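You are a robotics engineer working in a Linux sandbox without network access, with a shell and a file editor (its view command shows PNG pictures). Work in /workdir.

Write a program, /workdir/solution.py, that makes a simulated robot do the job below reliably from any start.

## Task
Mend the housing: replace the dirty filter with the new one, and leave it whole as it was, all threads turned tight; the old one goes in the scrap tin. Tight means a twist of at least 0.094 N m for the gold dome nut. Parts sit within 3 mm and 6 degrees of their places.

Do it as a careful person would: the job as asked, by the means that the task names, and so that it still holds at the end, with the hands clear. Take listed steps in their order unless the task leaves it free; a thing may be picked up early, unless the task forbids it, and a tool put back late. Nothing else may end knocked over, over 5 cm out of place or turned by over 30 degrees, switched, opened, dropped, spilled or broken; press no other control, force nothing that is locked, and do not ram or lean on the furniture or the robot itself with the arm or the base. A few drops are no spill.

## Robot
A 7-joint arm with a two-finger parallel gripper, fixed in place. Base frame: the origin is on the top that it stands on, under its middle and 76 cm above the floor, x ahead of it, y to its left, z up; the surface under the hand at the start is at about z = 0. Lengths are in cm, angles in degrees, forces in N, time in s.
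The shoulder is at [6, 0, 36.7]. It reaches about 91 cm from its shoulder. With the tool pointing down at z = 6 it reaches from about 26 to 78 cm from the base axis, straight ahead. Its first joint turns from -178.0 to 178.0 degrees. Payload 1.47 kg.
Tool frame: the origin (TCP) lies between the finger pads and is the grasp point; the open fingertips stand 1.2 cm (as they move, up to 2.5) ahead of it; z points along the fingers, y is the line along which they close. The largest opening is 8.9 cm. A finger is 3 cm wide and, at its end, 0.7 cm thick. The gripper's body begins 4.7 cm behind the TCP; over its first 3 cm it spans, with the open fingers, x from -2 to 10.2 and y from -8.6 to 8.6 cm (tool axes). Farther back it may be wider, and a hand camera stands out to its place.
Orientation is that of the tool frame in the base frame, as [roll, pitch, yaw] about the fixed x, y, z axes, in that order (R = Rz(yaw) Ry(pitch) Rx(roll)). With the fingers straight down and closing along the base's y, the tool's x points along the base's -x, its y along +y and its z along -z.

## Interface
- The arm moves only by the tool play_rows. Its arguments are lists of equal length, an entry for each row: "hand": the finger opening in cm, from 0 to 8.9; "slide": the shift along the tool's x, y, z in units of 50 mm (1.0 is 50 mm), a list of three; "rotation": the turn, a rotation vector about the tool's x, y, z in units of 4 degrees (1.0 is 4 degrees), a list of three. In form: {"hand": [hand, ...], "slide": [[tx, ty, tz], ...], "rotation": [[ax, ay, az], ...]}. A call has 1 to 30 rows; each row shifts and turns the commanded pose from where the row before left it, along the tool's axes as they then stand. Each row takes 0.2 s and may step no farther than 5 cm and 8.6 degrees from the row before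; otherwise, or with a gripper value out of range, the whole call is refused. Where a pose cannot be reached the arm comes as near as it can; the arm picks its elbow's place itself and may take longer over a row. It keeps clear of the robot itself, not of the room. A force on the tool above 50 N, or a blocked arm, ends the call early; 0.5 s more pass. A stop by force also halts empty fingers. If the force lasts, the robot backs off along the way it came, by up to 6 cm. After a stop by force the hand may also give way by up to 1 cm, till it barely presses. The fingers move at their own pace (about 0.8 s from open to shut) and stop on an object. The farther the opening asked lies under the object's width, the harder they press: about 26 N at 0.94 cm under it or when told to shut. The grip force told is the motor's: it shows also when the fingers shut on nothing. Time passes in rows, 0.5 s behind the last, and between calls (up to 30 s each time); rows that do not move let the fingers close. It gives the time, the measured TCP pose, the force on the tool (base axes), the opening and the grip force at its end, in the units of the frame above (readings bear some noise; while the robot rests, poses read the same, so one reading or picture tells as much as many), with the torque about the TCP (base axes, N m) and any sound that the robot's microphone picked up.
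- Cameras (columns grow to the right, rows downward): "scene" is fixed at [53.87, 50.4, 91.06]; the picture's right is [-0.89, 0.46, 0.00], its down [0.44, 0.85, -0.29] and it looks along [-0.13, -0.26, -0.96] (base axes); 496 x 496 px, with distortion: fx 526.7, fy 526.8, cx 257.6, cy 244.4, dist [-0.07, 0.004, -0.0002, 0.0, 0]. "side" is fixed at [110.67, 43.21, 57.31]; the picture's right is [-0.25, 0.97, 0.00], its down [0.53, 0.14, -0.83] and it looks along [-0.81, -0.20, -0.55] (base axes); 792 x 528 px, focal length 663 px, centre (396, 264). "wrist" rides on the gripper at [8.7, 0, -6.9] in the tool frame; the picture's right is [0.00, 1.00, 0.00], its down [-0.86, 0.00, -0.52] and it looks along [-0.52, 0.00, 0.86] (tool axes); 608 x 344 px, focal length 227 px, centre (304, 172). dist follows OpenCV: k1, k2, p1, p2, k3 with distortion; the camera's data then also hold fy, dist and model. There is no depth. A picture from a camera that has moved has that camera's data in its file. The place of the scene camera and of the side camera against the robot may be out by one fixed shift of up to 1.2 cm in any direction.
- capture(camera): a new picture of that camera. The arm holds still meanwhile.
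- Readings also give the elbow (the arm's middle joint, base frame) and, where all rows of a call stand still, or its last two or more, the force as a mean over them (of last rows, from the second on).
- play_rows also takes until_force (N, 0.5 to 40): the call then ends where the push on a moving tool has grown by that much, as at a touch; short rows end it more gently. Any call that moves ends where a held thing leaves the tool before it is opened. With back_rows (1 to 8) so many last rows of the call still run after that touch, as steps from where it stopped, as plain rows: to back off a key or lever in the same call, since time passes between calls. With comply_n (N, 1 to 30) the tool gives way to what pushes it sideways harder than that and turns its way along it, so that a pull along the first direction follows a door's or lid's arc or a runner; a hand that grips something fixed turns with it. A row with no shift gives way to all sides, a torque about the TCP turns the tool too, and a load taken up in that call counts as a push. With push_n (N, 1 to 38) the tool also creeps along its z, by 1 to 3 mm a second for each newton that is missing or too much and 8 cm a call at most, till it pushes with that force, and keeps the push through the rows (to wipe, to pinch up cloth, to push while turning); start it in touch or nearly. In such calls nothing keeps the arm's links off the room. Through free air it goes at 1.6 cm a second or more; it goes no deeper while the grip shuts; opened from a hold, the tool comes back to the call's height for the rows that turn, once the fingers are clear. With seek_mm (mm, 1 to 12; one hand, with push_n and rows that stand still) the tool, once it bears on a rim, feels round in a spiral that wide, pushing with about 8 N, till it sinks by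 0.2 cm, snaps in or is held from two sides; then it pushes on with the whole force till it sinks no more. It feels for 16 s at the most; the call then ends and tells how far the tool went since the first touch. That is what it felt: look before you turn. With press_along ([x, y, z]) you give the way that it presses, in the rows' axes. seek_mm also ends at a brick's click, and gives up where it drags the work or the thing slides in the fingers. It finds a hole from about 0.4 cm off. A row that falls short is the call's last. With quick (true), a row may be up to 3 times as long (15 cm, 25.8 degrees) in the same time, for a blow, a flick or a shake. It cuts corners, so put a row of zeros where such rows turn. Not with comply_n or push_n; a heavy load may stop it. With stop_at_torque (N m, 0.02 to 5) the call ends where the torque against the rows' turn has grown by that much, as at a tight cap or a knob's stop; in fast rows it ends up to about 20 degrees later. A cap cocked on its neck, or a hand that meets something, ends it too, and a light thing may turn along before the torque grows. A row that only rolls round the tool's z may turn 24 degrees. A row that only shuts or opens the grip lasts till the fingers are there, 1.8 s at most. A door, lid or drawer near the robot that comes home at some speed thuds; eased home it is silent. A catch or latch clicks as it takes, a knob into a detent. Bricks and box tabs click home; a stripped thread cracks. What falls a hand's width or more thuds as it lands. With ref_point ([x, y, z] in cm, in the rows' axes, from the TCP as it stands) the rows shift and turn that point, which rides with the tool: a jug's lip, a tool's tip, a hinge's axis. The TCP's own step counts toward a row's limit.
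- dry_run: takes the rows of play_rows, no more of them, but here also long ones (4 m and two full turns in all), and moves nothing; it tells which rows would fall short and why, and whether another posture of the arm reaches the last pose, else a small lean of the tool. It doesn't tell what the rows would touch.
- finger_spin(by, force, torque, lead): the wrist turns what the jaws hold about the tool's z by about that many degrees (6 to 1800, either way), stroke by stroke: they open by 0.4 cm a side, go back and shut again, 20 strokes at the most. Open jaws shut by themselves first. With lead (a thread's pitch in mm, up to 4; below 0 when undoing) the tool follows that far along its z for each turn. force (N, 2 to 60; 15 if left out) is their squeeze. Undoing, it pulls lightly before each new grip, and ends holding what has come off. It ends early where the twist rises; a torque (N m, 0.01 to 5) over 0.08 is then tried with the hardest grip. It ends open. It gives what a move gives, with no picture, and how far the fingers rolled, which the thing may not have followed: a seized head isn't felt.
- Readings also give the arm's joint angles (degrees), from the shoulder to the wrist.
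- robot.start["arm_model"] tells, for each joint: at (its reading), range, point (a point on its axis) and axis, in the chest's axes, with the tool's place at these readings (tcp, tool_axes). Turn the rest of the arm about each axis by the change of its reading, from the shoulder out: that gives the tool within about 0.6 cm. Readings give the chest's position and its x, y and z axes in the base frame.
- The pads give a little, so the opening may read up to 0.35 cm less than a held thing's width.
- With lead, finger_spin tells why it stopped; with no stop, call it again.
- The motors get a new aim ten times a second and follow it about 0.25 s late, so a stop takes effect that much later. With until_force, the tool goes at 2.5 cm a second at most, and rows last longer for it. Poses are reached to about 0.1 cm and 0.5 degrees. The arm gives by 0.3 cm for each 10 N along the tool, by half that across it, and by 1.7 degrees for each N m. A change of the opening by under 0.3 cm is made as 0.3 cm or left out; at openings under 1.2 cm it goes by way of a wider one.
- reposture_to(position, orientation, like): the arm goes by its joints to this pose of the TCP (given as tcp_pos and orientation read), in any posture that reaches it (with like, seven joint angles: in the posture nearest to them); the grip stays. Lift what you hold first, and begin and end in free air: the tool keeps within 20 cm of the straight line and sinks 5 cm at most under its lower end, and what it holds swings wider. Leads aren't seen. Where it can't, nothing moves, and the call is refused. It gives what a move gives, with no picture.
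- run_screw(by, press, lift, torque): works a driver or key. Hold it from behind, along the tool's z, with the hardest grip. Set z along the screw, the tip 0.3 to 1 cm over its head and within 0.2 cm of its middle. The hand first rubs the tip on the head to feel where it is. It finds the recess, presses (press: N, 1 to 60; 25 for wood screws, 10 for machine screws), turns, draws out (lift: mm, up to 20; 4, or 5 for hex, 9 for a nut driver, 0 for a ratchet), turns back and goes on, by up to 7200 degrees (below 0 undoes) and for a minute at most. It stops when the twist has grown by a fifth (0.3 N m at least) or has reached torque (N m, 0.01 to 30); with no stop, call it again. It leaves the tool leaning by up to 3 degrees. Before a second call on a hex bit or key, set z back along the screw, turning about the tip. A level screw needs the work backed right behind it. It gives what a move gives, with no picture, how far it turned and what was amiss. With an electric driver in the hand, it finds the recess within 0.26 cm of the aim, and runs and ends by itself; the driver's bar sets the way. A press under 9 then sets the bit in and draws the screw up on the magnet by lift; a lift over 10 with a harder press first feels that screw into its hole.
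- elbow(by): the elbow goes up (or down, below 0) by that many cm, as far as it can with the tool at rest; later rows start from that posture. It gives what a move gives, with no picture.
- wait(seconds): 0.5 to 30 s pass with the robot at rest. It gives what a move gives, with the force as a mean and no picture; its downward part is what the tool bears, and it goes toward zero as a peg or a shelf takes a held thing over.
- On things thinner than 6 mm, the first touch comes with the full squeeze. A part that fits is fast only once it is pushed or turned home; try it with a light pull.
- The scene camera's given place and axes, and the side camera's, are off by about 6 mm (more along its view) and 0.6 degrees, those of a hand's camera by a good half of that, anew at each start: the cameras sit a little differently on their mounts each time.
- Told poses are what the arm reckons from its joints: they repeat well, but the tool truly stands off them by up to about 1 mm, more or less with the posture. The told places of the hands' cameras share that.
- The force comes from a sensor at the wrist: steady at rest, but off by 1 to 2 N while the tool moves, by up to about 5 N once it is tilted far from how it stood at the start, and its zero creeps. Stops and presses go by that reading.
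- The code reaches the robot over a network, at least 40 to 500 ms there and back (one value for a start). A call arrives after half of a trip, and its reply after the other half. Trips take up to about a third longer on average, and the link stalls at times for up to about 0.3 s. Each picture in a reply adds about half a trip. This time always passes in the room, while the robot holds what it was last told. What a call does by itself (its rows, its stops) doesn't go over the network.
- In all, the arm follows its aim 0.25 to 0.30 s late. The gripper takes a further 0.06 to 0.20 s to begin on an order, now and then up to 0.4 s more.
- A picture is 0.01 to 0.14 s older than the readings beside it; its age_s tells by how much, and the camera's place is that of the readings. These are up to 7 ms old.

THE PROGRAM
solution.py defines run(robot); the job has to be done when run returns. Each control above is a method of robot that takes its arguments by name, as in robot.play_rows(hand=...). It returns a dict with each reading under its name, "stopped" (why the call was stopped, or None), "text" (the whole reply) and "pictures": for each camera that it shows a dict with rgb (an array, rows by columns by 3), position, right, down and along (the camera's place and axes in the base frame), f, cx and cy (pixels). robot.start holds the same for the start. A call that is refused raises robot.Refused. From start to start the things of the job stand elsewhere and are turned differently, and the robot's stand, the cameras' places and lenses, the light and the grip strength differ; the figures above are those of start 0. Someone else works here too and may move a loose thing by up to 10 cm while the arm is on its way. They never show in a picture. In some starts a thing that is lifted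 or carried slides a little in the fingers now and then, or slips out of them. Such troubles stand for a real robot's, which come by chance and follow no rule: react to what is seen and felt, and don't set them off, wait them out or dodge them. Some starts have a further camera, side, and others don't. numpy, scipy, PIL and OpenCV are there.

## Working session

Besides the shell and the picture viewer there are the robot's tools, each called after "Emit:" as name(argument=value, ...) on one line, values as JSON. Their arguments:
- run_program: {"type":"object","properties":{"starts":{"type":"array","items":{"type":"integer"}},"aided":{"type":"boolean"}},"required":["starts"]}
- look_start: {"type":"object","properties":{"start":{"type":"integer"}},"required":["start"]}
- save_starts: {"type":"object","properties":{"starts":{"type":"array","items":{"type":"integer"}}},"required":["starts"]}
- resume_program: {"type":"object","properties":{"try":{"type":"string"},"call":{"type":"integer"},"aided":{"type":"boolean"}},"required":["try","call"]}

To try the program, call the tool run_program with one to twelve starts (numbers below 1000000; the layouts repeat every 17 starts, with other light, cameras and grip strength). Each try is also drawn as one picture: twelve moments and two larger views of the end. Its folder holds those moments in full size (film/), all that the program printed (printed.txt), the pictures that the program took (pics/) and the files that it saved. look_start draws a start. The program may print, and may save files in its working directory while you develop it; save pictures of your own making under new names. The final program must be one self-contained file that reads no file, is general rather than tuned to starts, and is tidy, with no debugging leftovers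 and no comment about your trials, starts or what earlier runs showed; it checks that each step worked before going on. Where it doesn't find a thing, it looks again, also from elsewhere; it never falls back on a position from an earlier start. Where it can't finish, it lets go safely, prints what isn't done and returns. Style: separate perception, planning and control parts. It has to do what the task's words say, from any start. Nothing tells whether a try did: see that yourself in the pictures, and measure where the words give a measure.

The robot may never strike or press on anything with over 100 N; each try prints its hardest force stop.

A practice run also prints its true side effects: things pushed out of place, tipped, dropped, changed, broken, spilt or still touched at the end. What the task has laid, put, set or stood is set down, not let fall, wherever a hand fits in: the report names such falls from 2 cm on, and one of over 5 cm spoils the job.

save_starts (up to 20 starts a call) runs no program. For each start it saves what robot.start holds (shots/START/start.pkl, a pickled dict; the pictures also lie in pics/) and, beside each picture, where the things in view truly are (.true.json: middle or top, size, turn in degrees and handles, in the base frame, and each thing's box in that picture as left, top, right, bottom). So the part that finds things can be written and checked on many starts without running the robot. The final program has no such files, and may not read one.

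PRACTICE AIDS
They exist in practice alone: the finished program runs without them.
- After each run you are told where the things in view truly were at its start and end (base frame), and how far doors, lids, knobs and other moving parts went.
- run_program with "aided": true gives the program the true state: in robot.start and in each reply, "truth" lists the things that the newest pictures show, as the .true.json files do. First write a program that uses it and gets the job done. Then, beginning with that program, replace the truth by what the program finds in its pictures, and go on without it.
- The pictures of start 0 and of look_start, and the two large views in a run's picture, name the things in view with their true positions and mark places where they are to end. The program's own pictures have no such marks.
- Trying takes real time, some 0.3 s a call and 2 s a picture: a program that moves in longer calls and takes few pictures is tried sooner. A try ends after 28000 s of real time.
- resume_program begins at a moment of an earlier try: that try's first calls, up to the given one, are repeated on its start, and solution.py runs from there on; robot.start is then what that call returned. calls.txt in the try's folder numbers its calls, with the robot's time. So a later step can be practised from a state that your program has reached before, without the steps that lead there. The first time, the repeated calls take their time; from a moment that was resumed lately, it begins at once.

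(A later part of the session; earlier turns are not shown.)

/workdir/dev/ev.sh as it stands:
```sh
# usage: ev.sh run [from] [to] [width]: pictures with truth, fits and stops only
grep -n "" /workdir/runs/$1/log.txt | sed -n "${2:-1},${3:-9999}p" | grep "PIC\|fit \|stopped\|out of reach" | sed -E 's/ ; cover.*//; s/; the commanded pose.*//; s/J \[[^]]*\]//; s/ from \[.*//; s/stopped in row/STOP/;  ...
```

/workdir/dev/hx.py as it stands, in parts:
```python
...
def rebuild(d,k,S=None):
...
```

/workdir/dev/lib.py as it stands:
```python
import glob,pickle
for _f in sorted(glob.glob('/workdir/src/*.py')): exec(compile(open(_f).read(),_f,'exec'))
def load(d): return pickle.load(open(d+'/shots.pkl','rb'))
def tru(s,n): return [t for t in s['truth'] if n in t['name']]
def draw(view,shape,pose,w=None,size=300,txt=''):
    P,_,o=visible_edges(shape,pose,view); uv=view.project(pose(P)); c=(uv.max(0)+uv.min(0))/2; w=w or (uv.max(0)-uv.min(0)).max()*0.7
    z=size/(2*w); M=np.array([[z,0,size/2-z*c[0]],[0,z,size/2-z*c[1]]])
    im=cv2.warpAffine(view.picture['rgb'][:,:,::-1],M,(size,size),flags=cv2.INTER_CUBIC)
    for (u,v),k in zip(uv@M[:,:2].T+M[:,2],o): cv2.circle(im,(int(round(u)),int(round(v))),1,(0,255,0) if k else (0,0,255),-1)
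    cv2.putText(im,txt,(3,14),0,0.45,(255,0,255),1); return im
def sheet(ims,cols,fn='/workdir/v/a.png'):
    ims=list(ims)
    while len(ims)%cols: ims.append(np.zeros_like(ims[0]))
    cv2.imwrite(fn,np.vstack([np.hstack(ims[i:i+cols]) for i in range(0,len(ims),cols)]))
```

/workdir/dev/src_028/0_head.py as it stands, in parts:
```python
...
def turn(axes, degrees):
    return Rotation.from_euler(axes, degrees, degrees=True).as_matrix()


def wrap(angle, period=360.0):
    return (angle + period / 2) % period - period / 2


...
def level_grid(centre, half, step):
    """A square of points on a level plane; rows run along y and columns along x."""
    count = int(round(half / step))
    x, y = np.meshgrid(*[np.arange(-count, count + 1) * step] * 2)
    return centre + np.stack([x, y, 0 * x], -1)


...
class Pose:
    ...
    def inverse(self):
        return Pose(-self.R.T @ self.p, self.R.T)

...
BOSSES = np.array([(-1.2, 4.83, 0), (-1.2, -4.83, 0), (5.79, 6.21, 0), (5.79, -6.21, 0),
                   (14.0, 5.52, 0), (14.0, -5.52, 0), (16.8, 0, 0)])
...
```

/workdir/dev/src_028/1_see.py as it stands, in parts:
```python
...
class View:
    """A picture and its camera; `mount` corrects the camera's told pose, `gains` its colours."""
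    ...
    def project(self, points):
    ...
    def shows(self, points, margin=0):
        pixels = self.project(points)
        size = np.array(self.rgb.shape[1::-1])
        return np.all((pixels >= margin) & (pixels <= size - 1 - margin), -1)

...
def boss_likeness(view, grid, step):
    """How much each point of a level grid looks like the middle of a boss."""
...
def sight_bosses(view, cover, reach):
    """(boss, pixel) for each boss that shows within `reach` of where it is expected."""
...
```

Emit:
run_program(starts=[172,173,174,175,176,177,178,179,180,181], aided=true)

```text
start 172: the program ran to its end; ended at 1267 s after 623 calls; force stops 0; side effects: none; picture: runs/029_start172/film.png
truly, at the start (base frame, cm): new filter middle [30.3, 24.8, 3.2], turned -52.0 degrees; filter housing cap middle [41.2, 19.0, 6.6], turned 180.0 degrees; gold dome nut middle [44.8, 19.0, 8.2], turned 180.0 degrees; gold dome nut middle [37.6, 19.0, 8.2], turned 180.0 degrees; scrap top [64.3, 24.0, 1.6], turned 180.0 degrees
truly, at the end (base frame, cm): new filter middle [40.9, 19.0, 5.0], turned -100.0 degrees; filter housing cap middle [41.0, 19.0, 6.6], turned 179.0 degrees; gold dome nut middle [44.6, 19.0, 8.2], turned -84.0 degrees; gold dome nut middle [37.4, 19.0, 8.2], turned -59.0 degrees; dirty filter middle [63.9, 24.1, 3.6], turned 163.0 degrees; scrap top [64.3, 24.0, 1.6], turned 180.0 degrees; engine side cover middle [47.2, 19.0, 4.9], turned 180.0 degrees; filter parts board middle [44.0, 20.0, 0.7], turned 180.0 degrees; filter leaflet middle [44.7, -3.4, 13.3], turned 179.0 degrees; scrap tin middle [64.3, 24.0, 2.7], turned 180.0 degrees
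truly, parts that move: lower bearing ring turns from 0 (shut) to 360 (open) degrees: 0 at the start, 0 to 0 on the way, 0 at the end; main bearing ring turns from 0 (shut) to 360 (open) degrees: 0 at the start, 0 to 0 on the way, 0 at the end; connecting rod turns from 0 (shut) to 360 (open) degrees: 0 at the start, 0 to 0 on the way, 0 at the end
INJ drop remove nut [44.6 20.2 11.7]
Beginning again, as the nut slipped out of the fingers.
INJ drop discard dirty filter [59.5 13.4  7.5]
Beginning again, as injected.
The nut is tightened with 0.162 N m.
INJ drop fasten nut [33.7 17.   9.5]
Beginning again, as the nut slipped out of the fingers.
Beginning again, as the nut slipped out of the fingers.
The nut is tightened with 0.155 N m.
Done: the new filter is in, the nuts are tight and the dirty filter is in the tin.

start 173: the program ran to its end; ended at 1398 s after 672 calls; force stops 0; side effects: none; picture: runs/029_start173/film.png
truly, at the start (base frame, cm): new filter middle [24.6, 17.7, 3.2], turned 47.0 degrees; filter housing cap middle [41.2, 19.0, 6.6], turned 180.0 degrees; gold dome nut middle [44.8, 19.0, 8.2], turned 180.0 degrees; gold dome nut middle [37.6, 19.0, 8.2], turned 180.0 degrees; scrap top [64.3, 24.0, 1.6], turned 180.0 degrees; filter leaflet middle [44.0, -4.0, 13.3], turned 180.0 degrees; engine side cover middle [47.4, 19.0, 4.9], turned 180.0 degrees; filter parts board middle [44.0, 20.0, 0.7], turned 180.0 degrees; main bearing ring middle [47.6, -28.2, 12.6], turned to 0.0 degrees (shut 0.0, open 360.0); scrap tin middle [64.3, 24.0, 2.7], turned 180.0 degrees; crankshaft middle [47.6, -28.2, 12.3], turned 180.0 degrees; connecting rod middle [43.9, -29.1, 9.1], turned to 0.0 degrees (shut 0.0, open 360.0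)
truly, at the end (base frame, cm): new filter middle [41.4, 18.8, 5.0], turned 7.0 degrees; filter housing cap middle [41.5, 18.9, 6.6], turned -179.0 degrees; gold dome nut middle [45.1, 18.9, 8.2], turned 34.0 degrees; gold dome nut middle [37.9, 18.9, 8.2], turned -143.0 degrees; dirty filter middle [64.2, 24.0, 3.5], turned -90.0 degrees; scrap top [64.5, 24.0, 1.6], turned 180.0 degrees; engine side cover middle [47.7, 19.0, 4.9], turned -179.0 degrees; filter parts board middle [44.2, 20.0, 0.7], turned 180.0 degrees; filter leaflet middle [44.0, -4.0, 13.3], turned 180.0 degrees; scrap tin middle [64.5, 24.0, 2.7], turned 180.0 degrees
truly, parts that move: main bearing ring turns from 0 (shut) to 360 (open) degrees: 0 at the start, 0 to 0 on the way, 0 at the end; connecting rod turns from 0 (shut) to 360 (open) degrees: 0 at the start, 0 to 0 on the way, 0 at the end
Beginning again, as the nut slipped out of the fingers.
INJ drop remove cap [41.4 19.  11.4]
Beginning again, as the cap slipped out of the fingers.
Beginning again, as the dirty filter slipped out of the fingers.
Beginning again, as the cap slipped out of the fingers.
Beginning again, as the cap is not where it was.
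Beginning again, as the nut has shifted in the fingers.
The nut is tightened with 0.185 N m.
INJ drop fasten nut [37.  18.4 11.8]
Beginning again, as the nut slipped out of the fingers.
The nut is tightened with 0.182 N m.
Done: the new filter is in, the nuts are tight and the dirty filter is in the tin.

start 174: the program ran to its end; ended at 1133 s after 599 calls; force stops 0; side effects: none; picture: runs/029_start174/film.png
truly, at the start (base frame, cm): new filter middle [33.0, 25.4, 3.2], turned -91.0 degrees; filter housing cap middle [41.2, 19.0, 6.6], turned 180.0 degrees; gold dome nut middle [44.8, 19.0, 8.2], turned 180.0 degrees; gold dome nut middle [37.6, 19.0, 8.2], turned 180.0 degrees; scrap top [64.3, 24.0, 1.6], turned 180.0 degrees; engine side cover middle [47.4, 19.0, 4.9], turned 180.0 degrees; filter leaflet middle [44.0, -4.0, 13.3], turned 180.0 degrees; filter parts board middle [44.0, 20.0, 0.7], turned 180.0 degrees; scrap tin middle [64.3, 24.0, 2.7], turned 180.0 degrees
truly, at the end (base frame, cm): new filter middle [41.2, 18.9, 5.0], turned -148.0 degrees; filter housing cap middle [41.3, 18.9, 6.6], turned 180.0 degrees; gold dome nut middle [44.5, 6.5, 0.8], turned 63.0 degrees; gold dome nut middle [29.8, 21.1, 2.0], turned -30.0 degrees; dirty filter middle [63.9, 23.9, 3.6], turned -180.0 degrees; scrap top [64.4, 24.0, 1.6], turned 180.0 degrees; filter leaflet middle [44.1, -4.3, 13.3], turned 180.0 degrees; engine side cover middle [47.5, 19.0, 4.9], turned -180.0 degrees; filter parts board middle [44.1, 20.0, 0.7], turned 180.0 degrees; scrap tin middle [64.4, 24.0, 2.7], turned 180.0 degrees; flywheel rotor middle [47.6, -28.2, 2.6], turned 180.0 degrees
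INJ lay remove nut [25.6 24.6  3.7]
Beginning again, as the nut slipped out of the fingers.
INJ drop fit new filter [40.3 21.  11.8]
Beginning again, as injected.
Beginning again, as the nut slipped out of the fingers.
INJ drop fasten nut [44.9 18.1 11.8]
Beginning again, as the nut slipped out of the fingers.
Beginning again, as the hand met something.
Beginning again, as the hand met something.
Beginning again, as the hand met something.
Beginning again, as the hand met something.
Beginning again, as the hand met something.
Beginning again, as the hand met something.
Beginning again, as the hand met something.
Beginning again, as the hand met something.
Beginning again, as the hand met something.
Beginning again, as the hand met something.
Stopped, as the nut is not in its place after 12 attempts. Not done: screw on the second nut; screw on the first nut; see that the housing is whole and tight.

start 175: the program ran to its end; ended at 1166 s after 584 calls; force stops 0; side effects: none; picture: runs/029_start175/film.png
truly, at the start (base frame, cm): new filter middle [31.2, 11.2, 3.2], turned 100.0 degrees; filter housing cap middle [41.2, 19.0, 6.6], turned 180.0 degrees; gold dome nut middle [44.8, 19.0, 8.2], turned 180.0 degrees; gold dome nut middle [37.6, 19.0, 8.2], turned 180.0 degrees; scrap top [64.3, 24.0, 1.6], turned 180.0 degrees; engine side cover middle [47.4, 19.0, 4.9], turned 180.0 degrees; filter parts board middle [44.0, 20.0, 0.7], turned 180.0 degrees; scrap tin middle [64.3, 24.0, 2.7], turned 180.0 degrees
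truly, at the end (base frame, cm): new filter middle [41.6, 19.2, 5.0], turned 76.0 degrees; filter housing cap middle [41.6, 19.1, 6.6], turned 178.0 degrees; gold dome nut middle [45.2, 19.1, 8.2], turned 21.0 degrees; gold dome nut middle [38.0, 19.2, 8.2], turned 158.0 degrees; dirty filter middle [64.0, 24.0, 3.6], turned 180.0 degrees; scrap top [64.5, 24.0, 1.6], turned 180.0 degrees; engine side cover middle [47.8, 19.0, 4.9], turned 179.0 degrees; filter parts board middle [44.2, 20.0, 0.7], turned 180.0 degrees; filter leaflet middle [44.0, -4.0, 13.3], turned 180.0 degrees; scrap tin middle [64.5, 24.0, 2.7], turned 180.0 degrees
INJ drop fit cap [37.9 15.5 11.4]
Beginning again, as the cap slipped out of the fingers.
The nut is tightened with 0.175 N m.
INJ drop fasten nut [33.2 16.7  7.5]
Beginning again, as the nut slipped out of the fingers.
The nut is tightened with 0.177 N m.
Done: the new filter is in, the nuts are tight and the dirty filter is in the tin.

start 176: the program ran to its end; ended at 1182 s after 629 calls; force stops 0; side effects: none; picture: runs/029_start176/film.png
truly, at the start (base frame, cm): new filter middle [24.2, 18.9, 3.2], turned -135.0 degrees; filter housing cap middle [41.2, 19.0, 6.6], turned 180.0 degrees; gold dome nut middle [44.8, 19.0, 8.2], turned 180.0 degrees; gold dome nut middle [37.6, 19.0, 8.2], turned 180.0 degrees; scrap top [64.3, 24.0, 1.6], turned 180.0 degrees; filter leaflet middle [44.0, -4.0, 13.3], turned 180.0 degrees; engine side cover middle [47.4, 19.0, 4.9], turned 180.0 degrees; filter parts board middle [44.0, 20.0, 0.7], turned 180.0 degrees; main bearing ring middle [47.6, -28.2, 12.6], turned to 0.0 degrees (shut 0.0, open 360.0); crankshaft middle [47.6, -28.2, 12.3],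 turned 180.0 degrees; scrap tin middle [64.3, 24.0, 2.7], turned 180.0 degrees; connecting rod middle [43.9, -29.1, 9.1], turned to 0.0 degrees (shut 0.0, open 360.0)
truly, at the end (base frame, cm): new filter middle [41.0, 19.1, 5.0], turned 177.0 degrees; filter housing cap middle [41.1, 19.1, 6.6], turned 179.0 degrees; gold dome nut middle [45.3, 17.2, 3.8], turned 43.0 degrees; gold dome nut middle [32.3, 14.9, 2.0], turned -60.0 degrees; dirty filter middle [63.9, 24.2, 3.6], turned 180.0 degrees; scrap top [64.3, 24.0, 1.6], turned 180.0 degrees; engine side cover middle [47.4, 19.0, 4.9], turned 180.0 degrees; filter leaflet middle [44.0, -4.0, 13.3], turned 180.0 degrees; filter parts board middle [44.0, 20.0, 0.7], turned 180.0 degrees; scrap tin middle [64.3, 24.0, 2.7], turned 180.0 degrees
truly, parts that move: main bearing ring turns from 0 (shut) to 360 (open) degrees: 0 at the start, 0 to 0 on the way, 0 at the end; connecting rod turns from 0 (shut) to 360 (open) degrees: 0 at the start, 0 to 0 on the way, 0 at the end
INJ drop remove nut [47.  10.5  5.9]
Beginning again, as the nut slipped out of the fingers.
Beginning again, as the cap is not where it was.
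INJ drop fasten nut [45.2 17.2 11.5]
Beginning again, as the nut slipped out of the fingers.
Beginning again, as the hand met something.
Beginning again, as the hand met something.
Beginning again, as the hand met something.
Beginning again, as the hand met something.
Beginning again, as the hand met something.
Beginning again, as the hand met something.
Beginning again, as the hand met something.
Beginning again, as the hand met something.
Beginning again, as the hand met something.
Beginning again, as the hand met something.
Beginning again, as the hand met something.
Stopped, as the nut is not in its place after 12 attempts. Not done: screw on the second nut; screw on the first nut; see that the housing is whole and tight.

start 177: the program ran to its end; ended at 1084 s after 582 calls; force stops 0; side effects: none; picture: runs/029_start177/film.png
truly, at the start (base frame, cm): new filter middle [32.4, 10.4, 3.2], turned -13.0 degrees; filter housing cap middle [41.2, 19.0, 6.6], turned 180.0 degrees; gold dome nut middle [44.8, 19.0, 8.2], turned 180.0 degrees; gold dome nut middle [37.6, 19.0, 8.2], turned 180.0 degrees; scrap top [64.3, 24.0, 1.6], turned 180.0 degrees; main bearing ring middle [47.6, -28.2, 12.6], turned to 0.0 degrees (shut 0.0, open 360.0); crankshaft middle [47.6, -28.2, 12.3], turned 180.0 degrees; connecting rod middle [43.9, -29.1, 9.1], turned to 0.0 degrees (shut 0.0, open 360.0); lower bearing ring middle [47.6, -28.2, 5.6], turned to 0.0 degrees (shut 0.0, open 360.0); filter leaflet middle [40.6, -3.7, 13.3], turned 179.0 degrees; flywheel rotor middle [47.6, -28.2, 2.6], turned 180.0 degrees; cylinder head middle [64.3, -26.7, 4.6], turned 177.0 degrees; clutch bolt middle [41.4, -38.1, 4.4], turned -170.0 degrees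; crumpled paper wrapper middle [56.3, -35.1, 1.2], its own corners [[59.1, -33.4, 1.6], [53.5, -33.1, 0.6], [53.5, -36.6, 0.9], [58.7, -37.0, 2.2]], 66% lying open; clutch bolt middle [37.8, -38.7, 4.4], turned -170.0 degrees; worn clutch spring middle [41.4, -38.1, 2.9], turned -170.0 degrees
truly, at the end (base frame, cm): new filter middle [40.9, 18.9, 5.0], turned -34.0 degrees; filter housing cap middle [40.9, 18.9, 6.6], turned -180.0 degrees; gold dome nut middle [44.6, 18.9, 8.2], turned 153.0 degrees; gold dome nut middle [37.4, 18.8, 8.2], turned 101.0 degrees; dirty filter middle [64.2, 24.1, 3.5], turned -180.0 degrees; scrap top [64.3, 24.0, 1.6], turned 180.0 degrees; engine side cover middle [47.2, 18.9, 4.9], turned -180.0 degrees; filter parts board middle [44.0, 20.0, 0.7], turned 180.0 degrees; filter leaflet middle [40.6, -3.7, 13.3], turned 179.0 degrees; scrap tin middle [64.3, 24.0, 2.7], turned 180.0 degrees
truly, parts that move: main bearing ring turns from 0 (shut) to 360 (open) degrees: 0 at the start, 0 to 0 on the way, 0 at the end; connecting rod turns from 0 (shut) to 360 (open) degrees: 0 at the start, 0 to 0 on the way, 0 at the end; lower bearing ring turns from 0 (shut) to 360 (open) degrees: 0 at the start, 0 to 0 on the way, 0 at the end; lifter bearing ring turns from 0 (shut) to 360 (open) degrees: 0 at the start, 0 to 0 on the way, 0 at the end
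Beginning again, as the cover is not where it was.
Beginning again, as the cover is not where it was.
Beginning again, as the cover is not where it was.
Beginning again, as the nut slipped out of the fingers.
INJ drop remove nut [44.3 24.3  8.6]
Beginning again, as the nut slipped out of the fingers.
INJ drop discard dirty filter [43.3 15.8 11.9]
Beginning again, as the dirty filter slipped out of the fingers.
Beginning again, as the tin is not where it was.
The nut is tightened with 0.188 N m.
The nut is tightened with 0.185 N m.
Done: the new filter is in, the nuts are tight and the dirty filter is in the tin.

start 178: the program ran to its end; ended at 542 s after 343 calls; force stops 1, the hardest at 59 N; side effects: none; picture: runs/029_start178/film.png
truly, at the start (base frame, cm): new filter middle [24.6, 20.3, 3.2], turned 134.0 degrees; filter housing cap middle [41.2, 19.0, 6.6], turned 180.0 degrees; gold dome nut middle [44.8, 19.0, 8.2], turned 180.0 degrees; gold dome nut middle [37.6, 19.0, 8.2], turned 180.0 degrees; scrap top [64.3, 24.0, 1.6], turned 180.0 degrees
truly, at the end (base frame, cm): new filter middle [23.3, 22.0, 3.2], turned 81.0 degrees; filter housing cap middle [30.8, 14.9, 2.0], turned 83.0 degrees; gold dome nut middle [28.0, 25.3, 2.0], turned -26.0 degrees; gold dome nut middle [32.2, 22.8, 2.0], turned 0.0 degrees; dirty filter middle [64.0, 24.1, 3.6], turned 180.0 degrees; scrap top [64.3, 24.0, 1.6], turned 180.0 degrees; filter parts board middle [44.0, 20.0, 0.7], turned 180.0 degrees; engine side cover middle [47.3, 19.0, 4.9], turned 180.0 degrees; filter leaflet middle [44.0, -4.0, 13.3], turned 180.0 degrees
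truly, parts that move: connecting rod turns from 0 (shut) to 360 (open) degrees: 0 at the start, 0 to 0 on the way, 0 at the end; main bearing ring turns from 0 (shut) to 360 (open) degrees: 0 at the start, 0 to 0 on the way, 0 at the end
INJ drop remove nut [34.3 12.3  4.9]
Beginning again, as injected.
Beginning again, as the new filter slipped out of the fingers.
Beginning again, as the arm fell short (out of reach).
Beginning again, as the arm fell short (out of reach).
Beginning again, as the arm fell short (out of reach).
Beginning again, as the arm fell short (out of reach).
Beginning again, as the arm fell short (out of reach).
Beginning again, as the arm fell short (out of reach).
Beginning again, as the arm fell short (out of reach).
Beginning again, as the arm fell short (out of reach).
Beginning again, as the arm fell short (out of reach).
Beginning again, as the arm fell short (out of reach).
Beginning again, as the arm fell short (out of reach).
Stopped, as the new filter is not in its place after 12 attempts. Not done: put in the new filter; put on the cap; screw on the second nut; screw on the first nut; see that the housing is whole and tight.

start 179: the program ran to its end; ended at 372 s after 232 calls; force stops 0; side effects: none; picture: runs/029_start179/film.png
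truly, at the start (base frame, cm): new filter middle [27.5, 16.1, 3.2], turned 118.0 degrees; filter housing cap middle [41.2, 19.0, 6.6], turned 180.0 degrees; gold dome nut middle [44.8, 19.0, 8.2], turned 180.0 degrees; gold dome nut middle [37.6, 19.0, 8.2], turned 180.0 degrees; scrap top [64.3, 24.0, 1.6], turned 180.0 degrees; filter parts board middle [44.0, 20.0, 0.7], turned 180.0 degrees; engine side cover middle [47.4, 19.0, 4.9], turned 180.0 degrees
truly, at the end (base frame, cm): new filter middle [27.5, 16.1, 3.2], turned 118.0 degrees; filter housing cap middle [41.2, 19.0, 6.6], turned 180.0 degrees; gold dome nut middle [44.8, 19.0, 8.2], turned 180.0 degrees; gold dome nut middle [37.6, 19.0, 8.2], turned 180.0 degrees; scrap top [64.3, 24.0, 1.6], turned 180.0 degrees; engine side cover middle [47.4, 19.0, 4.9], turned 180.0 degrees; filter parts board middle [44.0, 20.0, 0.7], turned 180.0 degrees; filter leaflet middle [43.3, -3.7, 13.3], turned -179.0 degrees; scrap tin middle [64.3, 24.0, 2.7], turned 180.0 degrees
Beginning again, as the cover is not where it was.
Beginning again, as the cover is not where it was.
Beginning again, as the cover is not where it was.
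Beginning again, as the cover is not where it was.
Beginning again, as the cover is not where it was.
Beginning again, as the cover is not where it was.
Beginning again, as the cover is not where it was.
Beginning again, as the cover is not where it was.
Beginning again, as the cover is not where it was.
Beginning again, as the cover is not where it was.
Beginning again, as the cover is not where it was.
Beginning again, as the cover is not where it was.
Stopped, as the nut is not in its place after 12 attempts. Not done: take off the first nut; take off the second nut; take off the cap; put the dirty filter in the tin; put in the new filter; put on the cap; screw on the second nut; screw on the first nut; see that the housing is whole and tight.

start 180: the program ran to its end; ended at 768 s after 436 calls; force stops 2, the hardest at 57 N; side effects: none; picture: runs/029_start180/film.png
truly, at the start (base frame, cm): new filter middle [34.6, 9.6, 3.2], turned -133.0 degrees; filter housing cap middle [46.2, 4.0, 6.6], turned 180.0 degrees; gold dome nut middle [49.8, 4.0, 8.2], turned 180.0 degrees; gold dome nut middle [42.6, 4.0, 8.2], turned 180.0 degrees; scrap top [69.3, 9.0, 1.6], turned 180.0 degrees; engine side cover middle [52.4, 4.0, 4.9], turned 180.0 degrees; filter parts board middle [49.0, 5.0, 0.7], turned 180.0 degrees; scrap tin middle [69.3, 9.0, 2.7], turned 180.0 degrees; filter leaflet middle [46.7, -18.8, 13.3], turned 179.0 degrees
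truly, at the end (base frame, cm): new filter middle [34.6, 9.6, 3.2], turned -133.0 degrees; filter housing cap middle [45.8, 3.8, 6.6], turned -180.0 degrees; gold dome nut middle [48.8, 5.8, 3.7], turned -68.0 degrees; gold dome nut middle [42.3, 12.8, 2.0], turned -60.0 degrees; scrap top [69.3, 9.0, 1.6], turned 180.0 degrees; engine side cover middle [52.1, 3.9, 4.9], turned -180.0 degrees; filter parts board middle [49.0, 5.0, 0.7], turned 180.0 degrees; filter leaflet middle [46.7, -18.8, 13.3], turned 179.0 degrees; scrap tin middle [69.3, 9.0, 2.7], turned 180.0 degrees
INJ drop remove nut [49.4  5.  11.6]
Beginning again, as the nut slipped out of the fingers.
Beginning again, as the hand met something.
Beginning again, as the hand met something.
Beginning again, as the hand met something.
Beginning again, as the hand met something.
Beginning again, as the arm fell short (stopped in row 1: the force on the tool passed its limit at 55 N (the readings are from after the stop); the commanded pose is now the measured one).
Beginning again, as the hand met something.
Beginning again, as the arm fell short (stopped in row 1: the force on the tool passed its limit at 57 N (the readings are from after the stop); the commanded pose is now the measured one).
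Beginning again, as the hand met something.
Beginning again, as the hand met something.
Beginning again, as the hand met something.
Beginning again, as the hand met something.
Stopped, as the nut is not in its place after 12 attempts. Not done: take off the second nut; take off the cap; put the dirty filter in the tin; put in the new filter; put on the cap; screw on the second nut; screw on the first nut; see that the housing is whole and tight.

start 181: the program ran to its end; ended at 1210 s after 565 calls; force stops 0; side effects: none; picture: runs/029_start181/film.png
truly, at the start (base frame, cm): new filter middle [29.3, 24.4, 3.2], turned 106.0 degrees; filter housing cap middle [41.2, 19.0, 6.6], turned 180.0 degrees; gold dome nut middle [44.8, 19.0, 8.2], turned 180.0 degrees; gold dome nut middle [37.6, 19.0, 8.2], turned 180.0 degrees; scrap top [64.3, 24.0, 1.6], turned 180.0 degrees; filter parts board middle [44.0, 20.0, 0.7], turned 180.0 degrees; engine side cover middle [47.4, 19.0, 4.9], turned 180.0 degrees; filter leaflet middle [46.0, -3.2, 13.3], turned -180.0 degrees; scrap tin middle [64.3, 24.0, 2.7], turned 180.0 degrees
truly, at the end (base frame, cm): new filter middle [41.2, 18.1, 5.0], turned 69.0 degrees; filter housing cap middle [41.1, 18.1, 6.6], turned 3.0 degrees; gold dome nut middle [44.7, 18.3, 8.2], turned -87.0 degrees; gold dome nut middle [37.5, 17.9, 8.2], turned 159.0 degrees; dirty filter middle [64.0, 23.9, 3.6], turned -180.0 degrees; scrap top [64.4, 24.0, 1.6], turned 180.0 degrees; engine side cover middle [47.3, 18.5, 4.9], turned -177.0 degrees; filter parts board middle [44.1, 20.0, 0.7], turned 180.0 degrees; filter leaflet middle [46.0, -3.2, 13.3], turned -180.0 degrees; scrap tin middle [64.4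, 24.0, 2.7], turned 180.0 degrees
INJ drop remove cap [38.8 16.4 11.5]
Beginning again, as the cap slipped out of the fingers.
Beginning again, as the cap slipped out of the fingers.
INJ drop fasten nut [44.8 18.9 11.7]
Beginning again, as injected.
The nut is tightened with 0.165 N m.
The nut is tightened with 0.175 N m.
Done: the new filter is in, the nuts are tight and the dirty filter is in the tin.
```

```bash
cd /workdir && sh dev/ev.sh 029_start179 1 60 150 | cut -c1-130; grep -n "cover " runs/029_start179/log.txt | grep -v PIC | head; tail -1 runs/029_start179/log.txt; cat > dev/t28.py <<'EOF'
exec(open('/workdir/dev/hx.py').read())
ims=[]
for d in ('029_start179','029_start177'):
    job,S,V=rebuild('runs/'+d,11); pl=job.place
    for k in range(len(S)):
        if 'unscrew' in S[k]['tag'] and len(ims)<(2 if d[-1]=='9' else 4):
            v=V(k); im=v.picture['rgb'][:,:,::-1].copy()
            for b in BOSSES:
                u=v.project(pl.cover(b)); cv2.circle(im,tuple(np.rint(u).astype(int)),12,(0,255,0),1)
                if v.shows(pl.cover(b),12):
                    g=level_grid(pl.cover(b),1+22*0.04,0.04); l=boss_likeness(v,g,0.04)[22:-22,22:-22]; print(d,k,b,u.round(),round(float(l.max()),2),np.array(np.unravel_index(l.argmax(),l.shape))-25)
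            ims.append(im)
sheet(ims,2)
EOF
python3 dev/t28.py
```

```text
3:3 PIC 0 survey>find_cover>look new [27.5, 16.1, 3.2] y118 t0 ; cap [41.2, 19.0, 6.6] y180 t0 ; nut [44.8, 19.0, 8.2] y180 t0 ; n
5:5 PIC 1 survey>survey>look new [27.5, 16.1, 3.2] y118 t0 ; cap [41.2, 19.0, 6.6] y180 t0 ; nut [44.8, 19.0, 8.2] y180 t0 ; nut [
7:7 PIC 2 survey>survey>look new [27.5, 16.1, 3.2] y118 t0 ; cap [41.2, 19.0, 6.6] y180 t0 ; nut [44.8, 19.0, 8.2] y180 t0 ; nut [
9:9 PIC 3 survey>survey>look new [27.5, 16.1, 3.2] y118 t0 ; cap [41.2, 19.0, 6.6] y180 t0 ; nut [44.8, 19.0, 8.2] y180 t0 ; nut [
11:11 PIC 4 survey>survey>look new [27.5, 16.1, 3.2] y118 t0 ; cap [41.2, 19.0, 6.6] y180 t0 ; nut [44.8, 19.0, 8.2] y180 t0 ; nut
13:13 PIC 5 survey>survey>look new [27.5, 16.1, 3.2] y118 t0 ; cap [41.2, 19.0, 6.6] y180 t0 ; nut [44.8, 19.0, 8.2] y180 t0 ; nut
15:15 PIC 6 survey>survey>look new [27.5, 16.1, 3.2] y118 t0 ; cap [41.2, 19.0, 6.6] y180 t0 ; nut [44.8, 19.0, 8.2] y180 t0 ; nut
20:20 play top>move_z>move>follow 32.9 [41.34, 18.94, 9.88] [90.4] F [0.1, -0.2, 0.3] T 0.0 w 0.0 g22  STOP 9
23:   fit new filter 2 0.57 [27.62 16.02  3.23] y -1.7 t 3.8
24:   fit new filter 2 0.56 [27.69 16.06  3.16] y -3.2 t 0.0
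25:   fit new filter 2 0.34 [27.04 15.6   2.89] y -114.2 t 90.7
26:   fit new filter 2 0.34 [27.13 15.63  3.06] y 3.3 t 90.0
27:   fit new filter 2 0.34 [27.04 15.6   2.89] y -114.2 t 89.3
28:   fit new filter 2 0.34 [27.13 15.63  3.06] y 0.0 t 90.0
29:   fit new filter 2 0.4 [27.23 15.68  2.51] y 36.8 t 105.8
30:   fit new filter 2 0.32 [27.49 15.86  3.06] y -121.2 t 90.0
31:   fit new filter 2 0.57 [27.62 16.02  3.23] y -1.7 t 3.8
32:   fit new filter 2 0.56 [27.69 16.06  3.16] y -3.2 t 0.0
33:   fit new filter 2 0.4 [27.26 15.7   2.58] y 37.1 t 74.0
34:   fit new filter 2 0.32 [27.5  15.87  3.06] y 34.4 t 90.0
35:   fit new filter 2 0.4 [27.26 15.7   2.58] y 37.1 t 106.0
36:   fit new filter 2 0.32 [27.5  15.87  3.06] y -142.0 t 90.0
37:   fit new filter 2 0.33 [27.07 15.49  2.8 ] y 97.9 t 89.6
38:   fit new filter 2 0.33 [27.14 15.61  3.06] y 138.8 t 90.0
43:27 PIC 7 lose_look>look_at>look new [27.5, 16.1, 3.2] y118 t0 ; cap [41.2, 19.0, 6.6] y180 t0 ; nut [44.8, 19.0, 8.2] y180 t0 ;
45:29 PIC 8 lose_look>look_at>look new [27.5, 16.1, 3.2] y118 t0 ; cap [41.2, 19.0, 6.6] y180 t0 ; nut [44.8, 19.0, 8.2] y180 t0 ;
46:   fit new filter 2 0.6 [27.56 16.03  3.12] y -7.6 t 0.5
47:   fit new filter 2 0.6 [27.58 16.05  3.16] y -8.4 t 0.0
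48:   fit new filter 2 0.26 [27.41 16.05  2.75] y 55.9 t 87.2
49:   fit new filter 2 0.24 [27.52 16.04  3.06] y 114.9 t 90.0
50:   fit new filter 2 0.26 [27.41 16.05  2.75] y 55.9 t 92.8
51:   fit new filter 2 0.24 [27.52 16.04  3.06] y -73.2 t 90.0
52:   fit new filter 2 0.32 [27.49 15.99  2.97] y -128.3 t 97.1
53:   fit new filter 2 0.24 [27.57 16.02  3.06] y 16.1 t 90.0
54:   fit new filter 2 0.6 [27.56 16.03  3.12] y -7.6 t 0.5
55:   fit new filter 2 0.6 [27.58 16.05  3.16] y -8.4 t 0.0
56:   fit new filter 2 0.32 [27.55 15.85  2.58] y -71.6 t 94.6
57:   fit new filter 2 0.25 [27.53 15.96  3.06] y 70.1 t 90.0
58:   fit new filter 2 0.32 [27.55 15.85  2.58] y -71.6 t 85.4
59:   fit new filter 2 0.25 [27.53 15.96  3.06] y -109.9 t 90.0
60:   fit new filter 2 0.27 [27.51 15.93  2.85] y 52.4 t 90.4
65:   cover (array([41.31, 18.93,  2.68]), 0.14)
71:   cover None
77:   cover (array([41.32, 18.93,  2.68]), 0.11)
100:   cover (array([41.33, 18.93,  2.68]), 0.12)
106:   cover None
111:   cover (array([41.33, 18.91,  2.68]), 0.1)
135:   cover (array([41.3 , 18.93,  2.68]), 0.14)
141:   cover None
147:   cover (array([41.33, 18.93,  2.68]), 0.11)
169:   cover (array([41.32, 18.92,  2.68]), 0.11)
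mount [-0.145  0.257  0.673 -0.002 -0.    -0.002]
029_start179 10 [-1.2   4.83  0.  ] [242. 118.] 0.82 [0 0]
029_start179 10 [-1.2  -4.83  0.  ] [365. 119.] 0.78 [0 0]
029_start179 15 [-1.2   4.83  0.  ] [242. 119.] 0.82 [ 0 -2]
029_start179 15 [-1.2  -4.83  0.  ] [364. 119.] 0.79 [ 0 -1]
029_start177 10 [-1.2   4.83  0.  ] [246. 117.] 0.8 [2 0]
029_start177 10 [-1.2  -4.83  0.  ] [367. 117.] 0.77 [2 0]
029_start177 15 [-1.2   4.83  0.  ] [247. 117.] 0.8 [ 2 -1]
029_start177 15 [-1.2  -4.83  0.  ] [368. 117.] 0.75 [ 2 -1]
```

View /workdir/v/a.png

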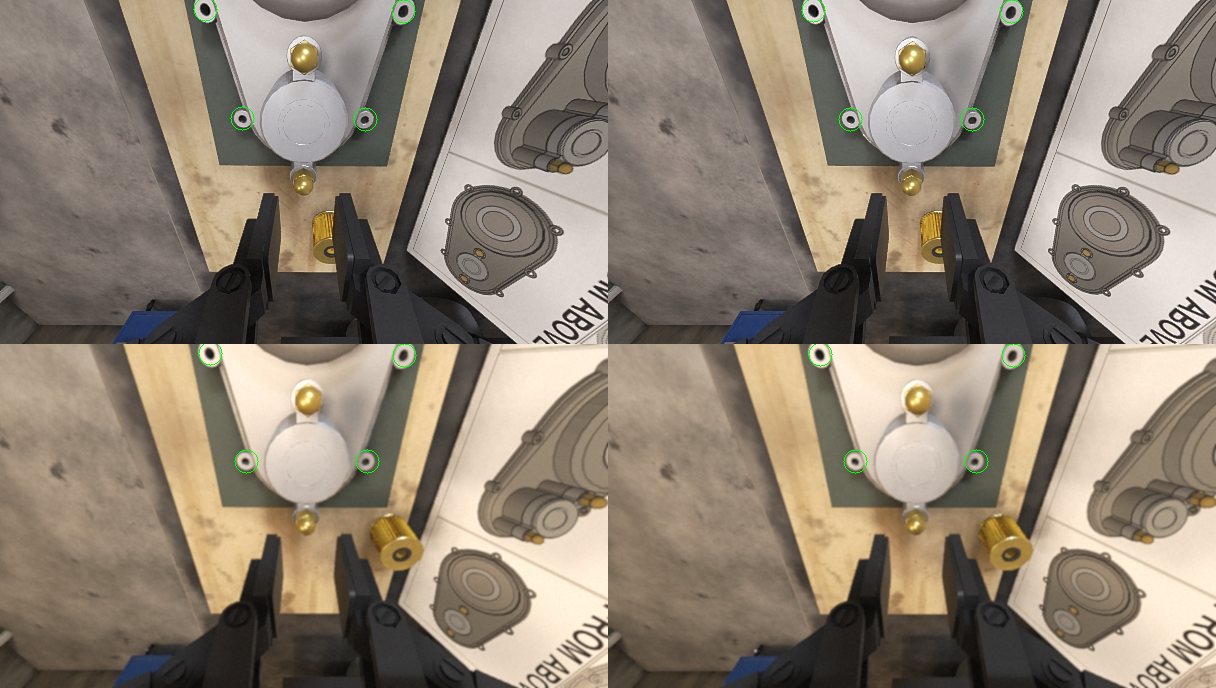

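```bash
cd /workdir && cat > dev/t29.py <<'EOF'
exec(open('/workdir/dev/hx.py').read())
import collections
st=collections.defaultdict(list)
for d in sorted(glob.glob('runs/02[89]_start*')):
    S=load(d); L=open(d+'/log.txt').read().split('\n'); m=S[-1]['mount']
    for i,l in enumerate(L):
        if ' PIC ' in l and 'update_cover' in l and 'None' not in L[i+1]:
            k=int(l.split()[2]); c=re.findall(r'cover \(array\(\[(.*?)\]\), (\S+)\)',L[i+1])[0]; cov=Pose(np.array(c[0].split(','),float),turn('z',float(c[1])))
            v=View(S[k]['pictures']['wrist'],m); px=v.project(cov(BOSSES)); mg=np.minimum(px,np.array([607,343])-px).min(1)
            t=cov.inverse()(np.array(S[k]['tcp']['tcp_pos'])); key=(l.split()[3].split('>')[-3],int(round(t[0]/3.6)),round(wrap(S[k]['tcp']['orientation'][2]-cov.yaw)/90))
            st[key].append((len(sight_bosses(v,cov,1.0)),np.sort(mg)[::-1][3]))
for k,v in sorted(st.items()): v=np.array(v); print(k,len(v),'seen',collections.Counter(v[:,0].astype(int).tolist()),'4th margin',v[:,1].min().round(),np.median(v[:,1]).round())
EOF
python3 dev/t29.py; sh dev/ev.sh 029_start178 | grep -n "out of reach\|STOP.*limit\|STOP" | tail -22 | cut -c1-200
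```

```text
('line_up', -1, 1) 16 seen Counter({3: 10, 4: 6}) 4th margin 90.0 99.0
('line_up', 0, 0) 35 seen Counter({4: 35}) 4th margin 64.0 83.0
('line_up', 1, 1) 21 seen Counter({3: 21}) 4th margin 116.0 123.0
('take', 0, 0) 36 seen Counter({4: 36}) 4th margin 71.0 79.0
('unscrew', -1, 0) 19 seen Counter({4: 18, 3: 1}) 4th margin 11.0 22.0
('unscrew', 1, 0) 20 seen Counter({4: 17, 3: 2, 6: 1}) 4th margin 119.0 127.0
166:445:313 play e>follow>follow>follow 514.3 [23.41, 22.23, 6.33] [-175.5, -67.5, -32.0] F [5.4, 2.5, -1.7] T -0.05 w 8.71 g0  out of reach, approached as far as the arm can: row 1 (row 1: the 
167:447:315 play r>withdraw>move>follow 516.0 [23.41, 22.23, 6.33] [-175.5, -67.5, -32.0] F [5.6, 2.2, -1.6] T -0.02 w 8.71 g0  out of reach, approached as far as the arm can: row 1 (row 1: the 
168:448:316 play raw>move>follow>follow 516.8 [23.41, 22.23, 6.33] [-175.5, -67.5, -32.0] F [5.3, 2.2, -1.5] T 0.0 w 8.71 g0  out of reach, approached as far as the arm can: row 1 (row 1: the ar
169:449:317 play e>follow>follow>follow 517.6 [23.41, 22.23, 6.33] [-175.5, -67.5, -32.0] F [5.3, 2.3, -1.7] T -0.01 w 8.71 g0  out of reach, approached as far as the arm can: row 1 (row 1: the 
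170:451:319 play r>withdraw>move>follow 519.4 [23.41, 22.23, 6.33] [-175.5, -67.5, -32.0] F [5.3, 2.2, -1.6] T 0.0 w 8.71 g0  out of reach, approached as far as the arm can: row 1 (row 1: the ar
171:452:320 play raw>move>follow>follow 520.1 [23.41, 22.23, 6.33] [-175.6, -67.5, -32.0] F [5.2, 2.2, -1.7] T 0.01 w 8.71 g0  out of reach, approached as far as the arm can: row 1 (row 1: the a
172:453:321 play e>follow>follow>follow 520.9 [23.41, 22.23, 6.33] [-175.6, -67.5, -31.9] F [5.3, 2.2, -1.6] T 0.0 w 8.71 g0  out of reach, approached as far as the arm can: row 1 (row 1: the ar
173:455:323 play r>withdraw>move>follow 522.7 [23.41, 22.23, 6.33] [-175.6, -67.5, -31.9] F [5.2, 2.2, -1.6] T 0.0 w 8.71 g0  out of reach, approached as far as the arm can: row 1 (row 1: the ar
174:456:324 play raw>move>follow>follow 523.4 [23.41, 22.23, 6.33] [-175.6, -67.5, -31.9] F [5.2, 2.2, -1.7] T 0.01 w 8.71 g0  out of reach, approached as far as the arm can: row 1 (row 1: the a
175:457:325 play e>follow>follow>follow 524.2 [23.41, 22.23, 6.33] [-175.6, -67.5, -31.9] F [5.6, 2.3, -1.7] T -0.03 w 8.71 g0  out of reach, approached as far as the arm can: row 1 (row 1: the 
176:459:327 play r>withdraw>move>follow 526.0 [23.41, 22.23, 6.33] [-175.6, -67.5, -31.9] F [5.4, 2.2, -1.7] T 0.0 w 8.71 g0  out of reach, approached as far as the arm can: row 1 (row 1: the ar
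177:460:328 play raw>move>follow>follow 526.8 [23.41, 22.23, 6.33] [-175.6, -67.5, -31.9] F [5.2, 2.3, -1.5] T 0.0 w 8.71 g0  out of reach, approached as far as the arm can: row 1 (row 1: the ar
178:461:329 play e>follow>follow>follow 527.5 [23.41, 22.23, 6.33] [-175.6, -67.5, -31.9] F [5.3, 2.2, -1.6] T 0.0 w 8.71 g0  out of reach, approached as far as the arm can: row 1 (row 1: the ar
179:463:331 play r>withdraw>move>follow 529.3 [23.41, 22.23, 6.33] [-175.6, -67.5, -31.9] F [5.4, 2.2, -1.7] T 0.0 w 8.71 g0  out of reach, approached as far as the arm can: row 1 (row 1: the ar
180:464:332 play raw>move>follow>follow 530.0 [23.41, 22.23, 6.33] [-175.6, -67.5, -31.9] F [5.5, 2.3, -1.5] T -0.03 w 8.71 g0  out of reach, approached as far as the arm can: row 1 (row 1: the 
181:465:333 play e>follow>follow>follow 530.8 [23.41, 22.23, 6.33] [-175.6, -67.5, -31.9] F [5.3, 2.1, -1.6] T 0.02 w 8.71 g0  out of reach, approached as far as the arm can: row 1 (row 1: the a
182:467:335 play r>withdraw>move>follow 532.6 [23.41, 22.23, 6.33] [-175.6, -67.5, -31.9] F [5.3, 2.3, -1.7] T -0.01 w 8.71 g0  out of reach, approached as far as the arm can: row 1 (row 1: the 
183:468:336 play raw>move>follow>follow 533.4 [23.41, 22.23, 6.33] [-175.6, -67.5, -31.9] F [5.4, 2.3, -1.6] T -0.02 w 8.71 g0  out of reach, approached as far as the arm can: row 1 (row 1: the 
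184:469:337 play e>follow>follow>follow 534.1 [23.41, 22.23, 6.33] [-175.6, -67.5, -31.9] F [5.5, 2.3, -1.7] T -0.02 w 8.71 g0  out of reach, approached as far as the arm can: row 1 (row 1: the 
185:471:339 play r>withdraw>move>follow 535.9 [23.41, 22.23, 6.33] [-175.6, -67.5, -31.9] F [5.2, 2.2, -1.6] T 0.01 w 8.71 g0  out of reach, approached as far as the arm can: row 1 (row 1: the a
186:472:340 play raw>move>follow>follow 536.7 [23.41, 22.23, 6.33] [-175.6, -67.5, -31.9] F [5.4, 2.3, -1.6] T -0.01 w 8.71 g0  out of reach, approached as far as the arm can: row 1 (row 1: the 
187:473:341 play e>follow>follow>follow 537.5 [23.41, 22.23, 6.33] [-175.6, -67.5, -31.9] F [5.3, 2.3, -1.7] T -0.01 w 8.71 g0  out of reach, approached as far as the arm can: row 1 (row 1: the 
```

```bash
cd /workdir && grep -v "^   " runs/029_start178/log.txt | awk '$1>=268 && $1<=303' > /tmp/l.txt; awk '{ if ($2!="PIC") $3=substr($3,length($3)-26); print }' /tmp/l.txt | sed -E 's/ T -?0\.[0-9]+//; s/; the commanded.*//; s/ \; cap.*//' | cut -c1-260; grep "out of reach" runs/029_start178/log.txt | tail -1 | cut -c100-420; python3 - <<'EOF'
import pickle
s=pickle.load(open('/workdir/shots/0/start.pkl','rb')); print(s['arm_model']['range'])
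EOF
```

```text
268 play nch>travel>rise>move>follow 432.9 [39.23, 15.49, 25.71] [-179.8, 0.1, 7.2] F [-0.3, 0.3, 0.4] w 3.8 g0 J [4, -15, 20, 144, 7, 51, 12]
269 play ck_bench>travel>move>follow 435.8 [40.03, 21.12, 25.68] [179.9, 0.0, 89.6] F [0.1, -0.3, 0.7] w 3.8 g0 J [15, -8, 16, 138, 3, 50, -60]
270 PIC 24 fit>transfer>recover>check_bench>look new [34.9, 13.2, 3.3] y163 t95
271 play er>recover>find>set_fingers 437.8 [40.01, 21.11, 25.66] [179.9, 0.0, 89.4] F [0.1, -0.3, 0.6] w 8.89 g0 J [15, -8, 16, 138, 3, 50, -60]
272 play >look_at>travel>move>follow 439.0 [39.24, 14.53, 25.68] [179.9, -0.1, 89.5] F [0.1, -0.2, 0.7] w 8.89 g0 J [13, -16, 11, 145, 4, 50, -69]
273 play >look_at>travel>move>follow 440.1 [39.29, 14.52, 17.6] [-180.0, 0.0, 89.4] F [0.3, 0.0, 0.6] w 8.89 g0 J [12, -4, 12, 150, 2, 34, -67]
274 PIC 25 ransfer>recover>find>close_look>look_at>look new [34.9, 13.2, 3.3] y163 t95
275 play >look_at>travel>move>follow 443.4 [38.2, 15.52, 17.66] [179.9, 0.0, -0.5] F [-0.1, 0.0, 0.0] w 8.89 g0 J [8, -6, 18, 151, 3, 34, 24]
276 PIC 26 ransfer>recover>find>close_look>look_at>look new [34.9, 13.2, 3.3] y163 t95
277 play nch>travel>rise>move>follow 448.5 [38.19, 15.58, 25.66] [180.0, 0.0, -0.3] F [0.2, -0.2, 0.0] w 8.89 g0 J [9, -17, 16, 146, 6, 50, 21]
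278 play ck_bench>travel>move>follow 451.5 [40.07, 21.16, 25.72] [179.9, 0.1, 89.7] F [0.1, 0.1, 0.6] w 8.89 g0 J [21, -8, 11, 138, 2, 50, -59]
279 PIC 27 fit>transfer>check_bench>look new [34.9, 13.2, 3.3] y163 t95
280 play t>transfer>take>set_fingers 454.1 [40.02, 21.13, 25.7] [179.9, 0.1, 89.6] F [-0.1, 0.2, 0.7] w 5.07 g0 J [21, -8, 11, 138, 2, 50, -59]
281 play fer>take>travel>move>follow 455.5 [35.22, 14.27, 25.68] [179.8, -0.1, 70.6] F [0.1, 0.4, 0.4] w 5.07 g0 J [17, -24, 9, 152, 4, 51, -48]
282 play fer>take>travel>move>follow 457.0 [35.32, 14.36, 13.72] [179.8, 0.1, 70.7] F [0.0, 0.0, 0.6] w 5.07 g0 J [16, -3, 10, 158, 1, 25, -45]
283 play r>take>approach>move>follow 459.4 [35.27, 14.34, 9.29] [179.8, 0.0, 70.8] F [-0.1, 0.1, 0.4] w 5.07 g0 J [16, 7, 9, 158, -5, 14, -41]
284 play ch_round>settle>move>follow 460.2 [35.33, 14.36, 8.24] [179.8, 0.0, 70.7] F [0.0, 0.0, 0.7] w 5.07 g0 J [17, 10, 8, 158, -7, 12, -39]
285 play _round>approach>move>follow 462.2 [35.31, 14.34, 5.22] [179.8, 0.0, 70.7] F [0.1, -0.2, 0.9] w 5.07 g0 J [20, 17, 4, 157, -12, 6, -36]
286 play nsfer>take>grip>set_fingers 463.6 [35.32, 14.37, 5.34] [179.7, 0.0, 70.7] F [-0.4, -0.1, 3.5] w 3.8 g28 J [20, 17, 4, 157, -12, 6, -36]
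287 play fer>take>move_z>move>follow 464.8 [35.28, 14.32, 6.05] [179.7, 0.0, 70.7] F [0.1, -0.3, 0.2] w 3.8 g28 J [19, 15, 5, 157, -11, 8, -37]
288 play arry>carry>rise>move>follow 467.8 [35.22, 14.33, 10.61] [179.8, 0.0, 70.7] F [0.4, 0.3, -0.3] w 3.8 g28 J [15, 4, 11, 159, -3, 17, -42]
289 play ge>park>_carry>carry>follow 473.6 [24.43, 20.8, 7.39] [-179.9, 0.0, -29.9] F [0.3, -0.3, -0.1] w 3.8 g28 J [55, 7, -5, 167, 5, 6, 75]
290 play set_down>settle>move>follow 477.6 [24.46, 20.79, 7.42] [-179.5, -65.1, -30.5] F [0.3, 0.6, -0.2] w 3.8 g28 J [122, 38, -31, 146, -46, 51, 166]
291 play set_down>move_z>move>follow 480.8 [24.47, 20.78, 6.85] [-179.6, -65.0, -30.5] F [-0.1, 0.6, -0.5] w 3.8 g28 J [122, 40, -31, 146, -46, 50, 166]
292 play n>move_z>move>follow>follow 483.4 [24.47, 20.78, 6.85] [-179.6, -65.0, -30.5] F [-0.2, 0.2, -0.5] w 3.8 g28 J [122, 40, -31, 146, -46, 50, 166]
293 play z>move>follow>follow>follow 486.0 [24.47, 20.78, 6.85] [-179.6, -65.0, -30.5] F [0.1, 0.5, -0.5] w 3.8 g28 J [122, 40, -31, 146, -46, 50, 166]
294 play rk>_carry>carry>move>follow 491.0 [24.46, 20.84, 6.85] [179.7, 0.0, -29.8] F [0.7, 0.4, 0.8] w 3.8 g28 J [46, 8, 2, 166, -4, 6, 81]
295 play ge>park>_carry>carry>follow 492.6 [23.11, 22.04, 7.37] [179.6, 0.0, -29.8] F [0.0, 0.1, -0.1] w 3.8 g28 J [49, 7, 2, 166, -3, 7, 84]
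296 play set_down>settle>move>follow 496.6 [23.08, 22.16, 7.4] [179.2, -64.8, -29.0] F [-0.1, 0.7, -0.4] w 3.8 g28 J [108, 35, -17, 143, -51, 59, 170]
297 play set_down>move_z>move>follow 499.0 [23.11, 22.14, 5.67] [179.2, -64.8, -29.0] F [0.0, 0.7, 0.3] w 3.8 g28 J [108, 39, -16, 141, -51, 58, 171] stopped in row 9: the force on the tool changed by as much as was asked
298 play let_go>withdraw>set_fingers 500.4 [23.11, 22.14, 5.67] [179.2, -64.8, -29.0] F [-0.1, 0.7, -0.4] w 5.07 g0 J [108, 39, -16, 141, -51, 58, 171]
299 play let_go>withdraw>move>follow 501.1 [23.03, 22.22, 5.77] [179.2, -64.8, -29.0] F [-0.1, 0.4, -0.1] w 5.07 g0 J [108, 38, -16, 141, -51, 58, 171] out of reach, approached as far as the arm can: row 1 (row 1: the arm would meet the robot's body; short by 
300 play withdraw>move>follow>follow 501.9 [23.04, 22.22, 5.76] [179.2, -64.8, -29.0] F [0.0, 0.5, 0.0] w 5.07 g0 J [108, 38, -16, 141, -51, 58, 171] out of reach, approached as far as the arm can: row 1 (row 1: the arm would meet the robot's body; short by 0.
301 play w>move>follow>follow>follow 502.7 [23.04, 22.22, 5.76] [179.2, -64.8, -29.0] F [0.1, 0.6, -0.1] w 5.07 g0 J [108, 38, -16, 141, -51, 58, 171] out of reach, approached as far as the arm can: row 1 (row 1: the arm would meet the robot's body; short by 0
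302 play ecover>withdraw>set_fingers 504.1 [23.04, 22.22, 5.76] [179.2, -64.8, -29.0] F [-0.2, 0.4, 0.0] w 6.37 g0 J [108, 38, -16, 141, -51, 58, 171]
303 play ecover>withdraw>move>follow 504.9 [22.88, 22.21, 5.75] [179.2, -64.8, -29.0] F [0.1, 0.8, -0.3] w 6.37 g0 J [108, 38, -16, 141, -51, 58, 171] out of reach, approached as far as the arm can: row 1 (row 1: the arm would meet the robot's body; short by 0
9] F [5.3, 2.3, -1.7] T -0.01 w 8.71 g0 J [110, 39, -17, 141, -53, 60, 174] out of reach, approached as far as the arm can: row 1 (row 1: the arm would meet the robot's body; short by 0.8 cm and 0.0 degrees) | stops so far: 2, the hardest at 59 N
[[-175.0, 175.0], [-116.0, 118.0], [-175.0, 175.0], [-3.0, 181.0], [-175.0, 175.0], [-95.0, 178.0], [-175.0, 175.0]]
```

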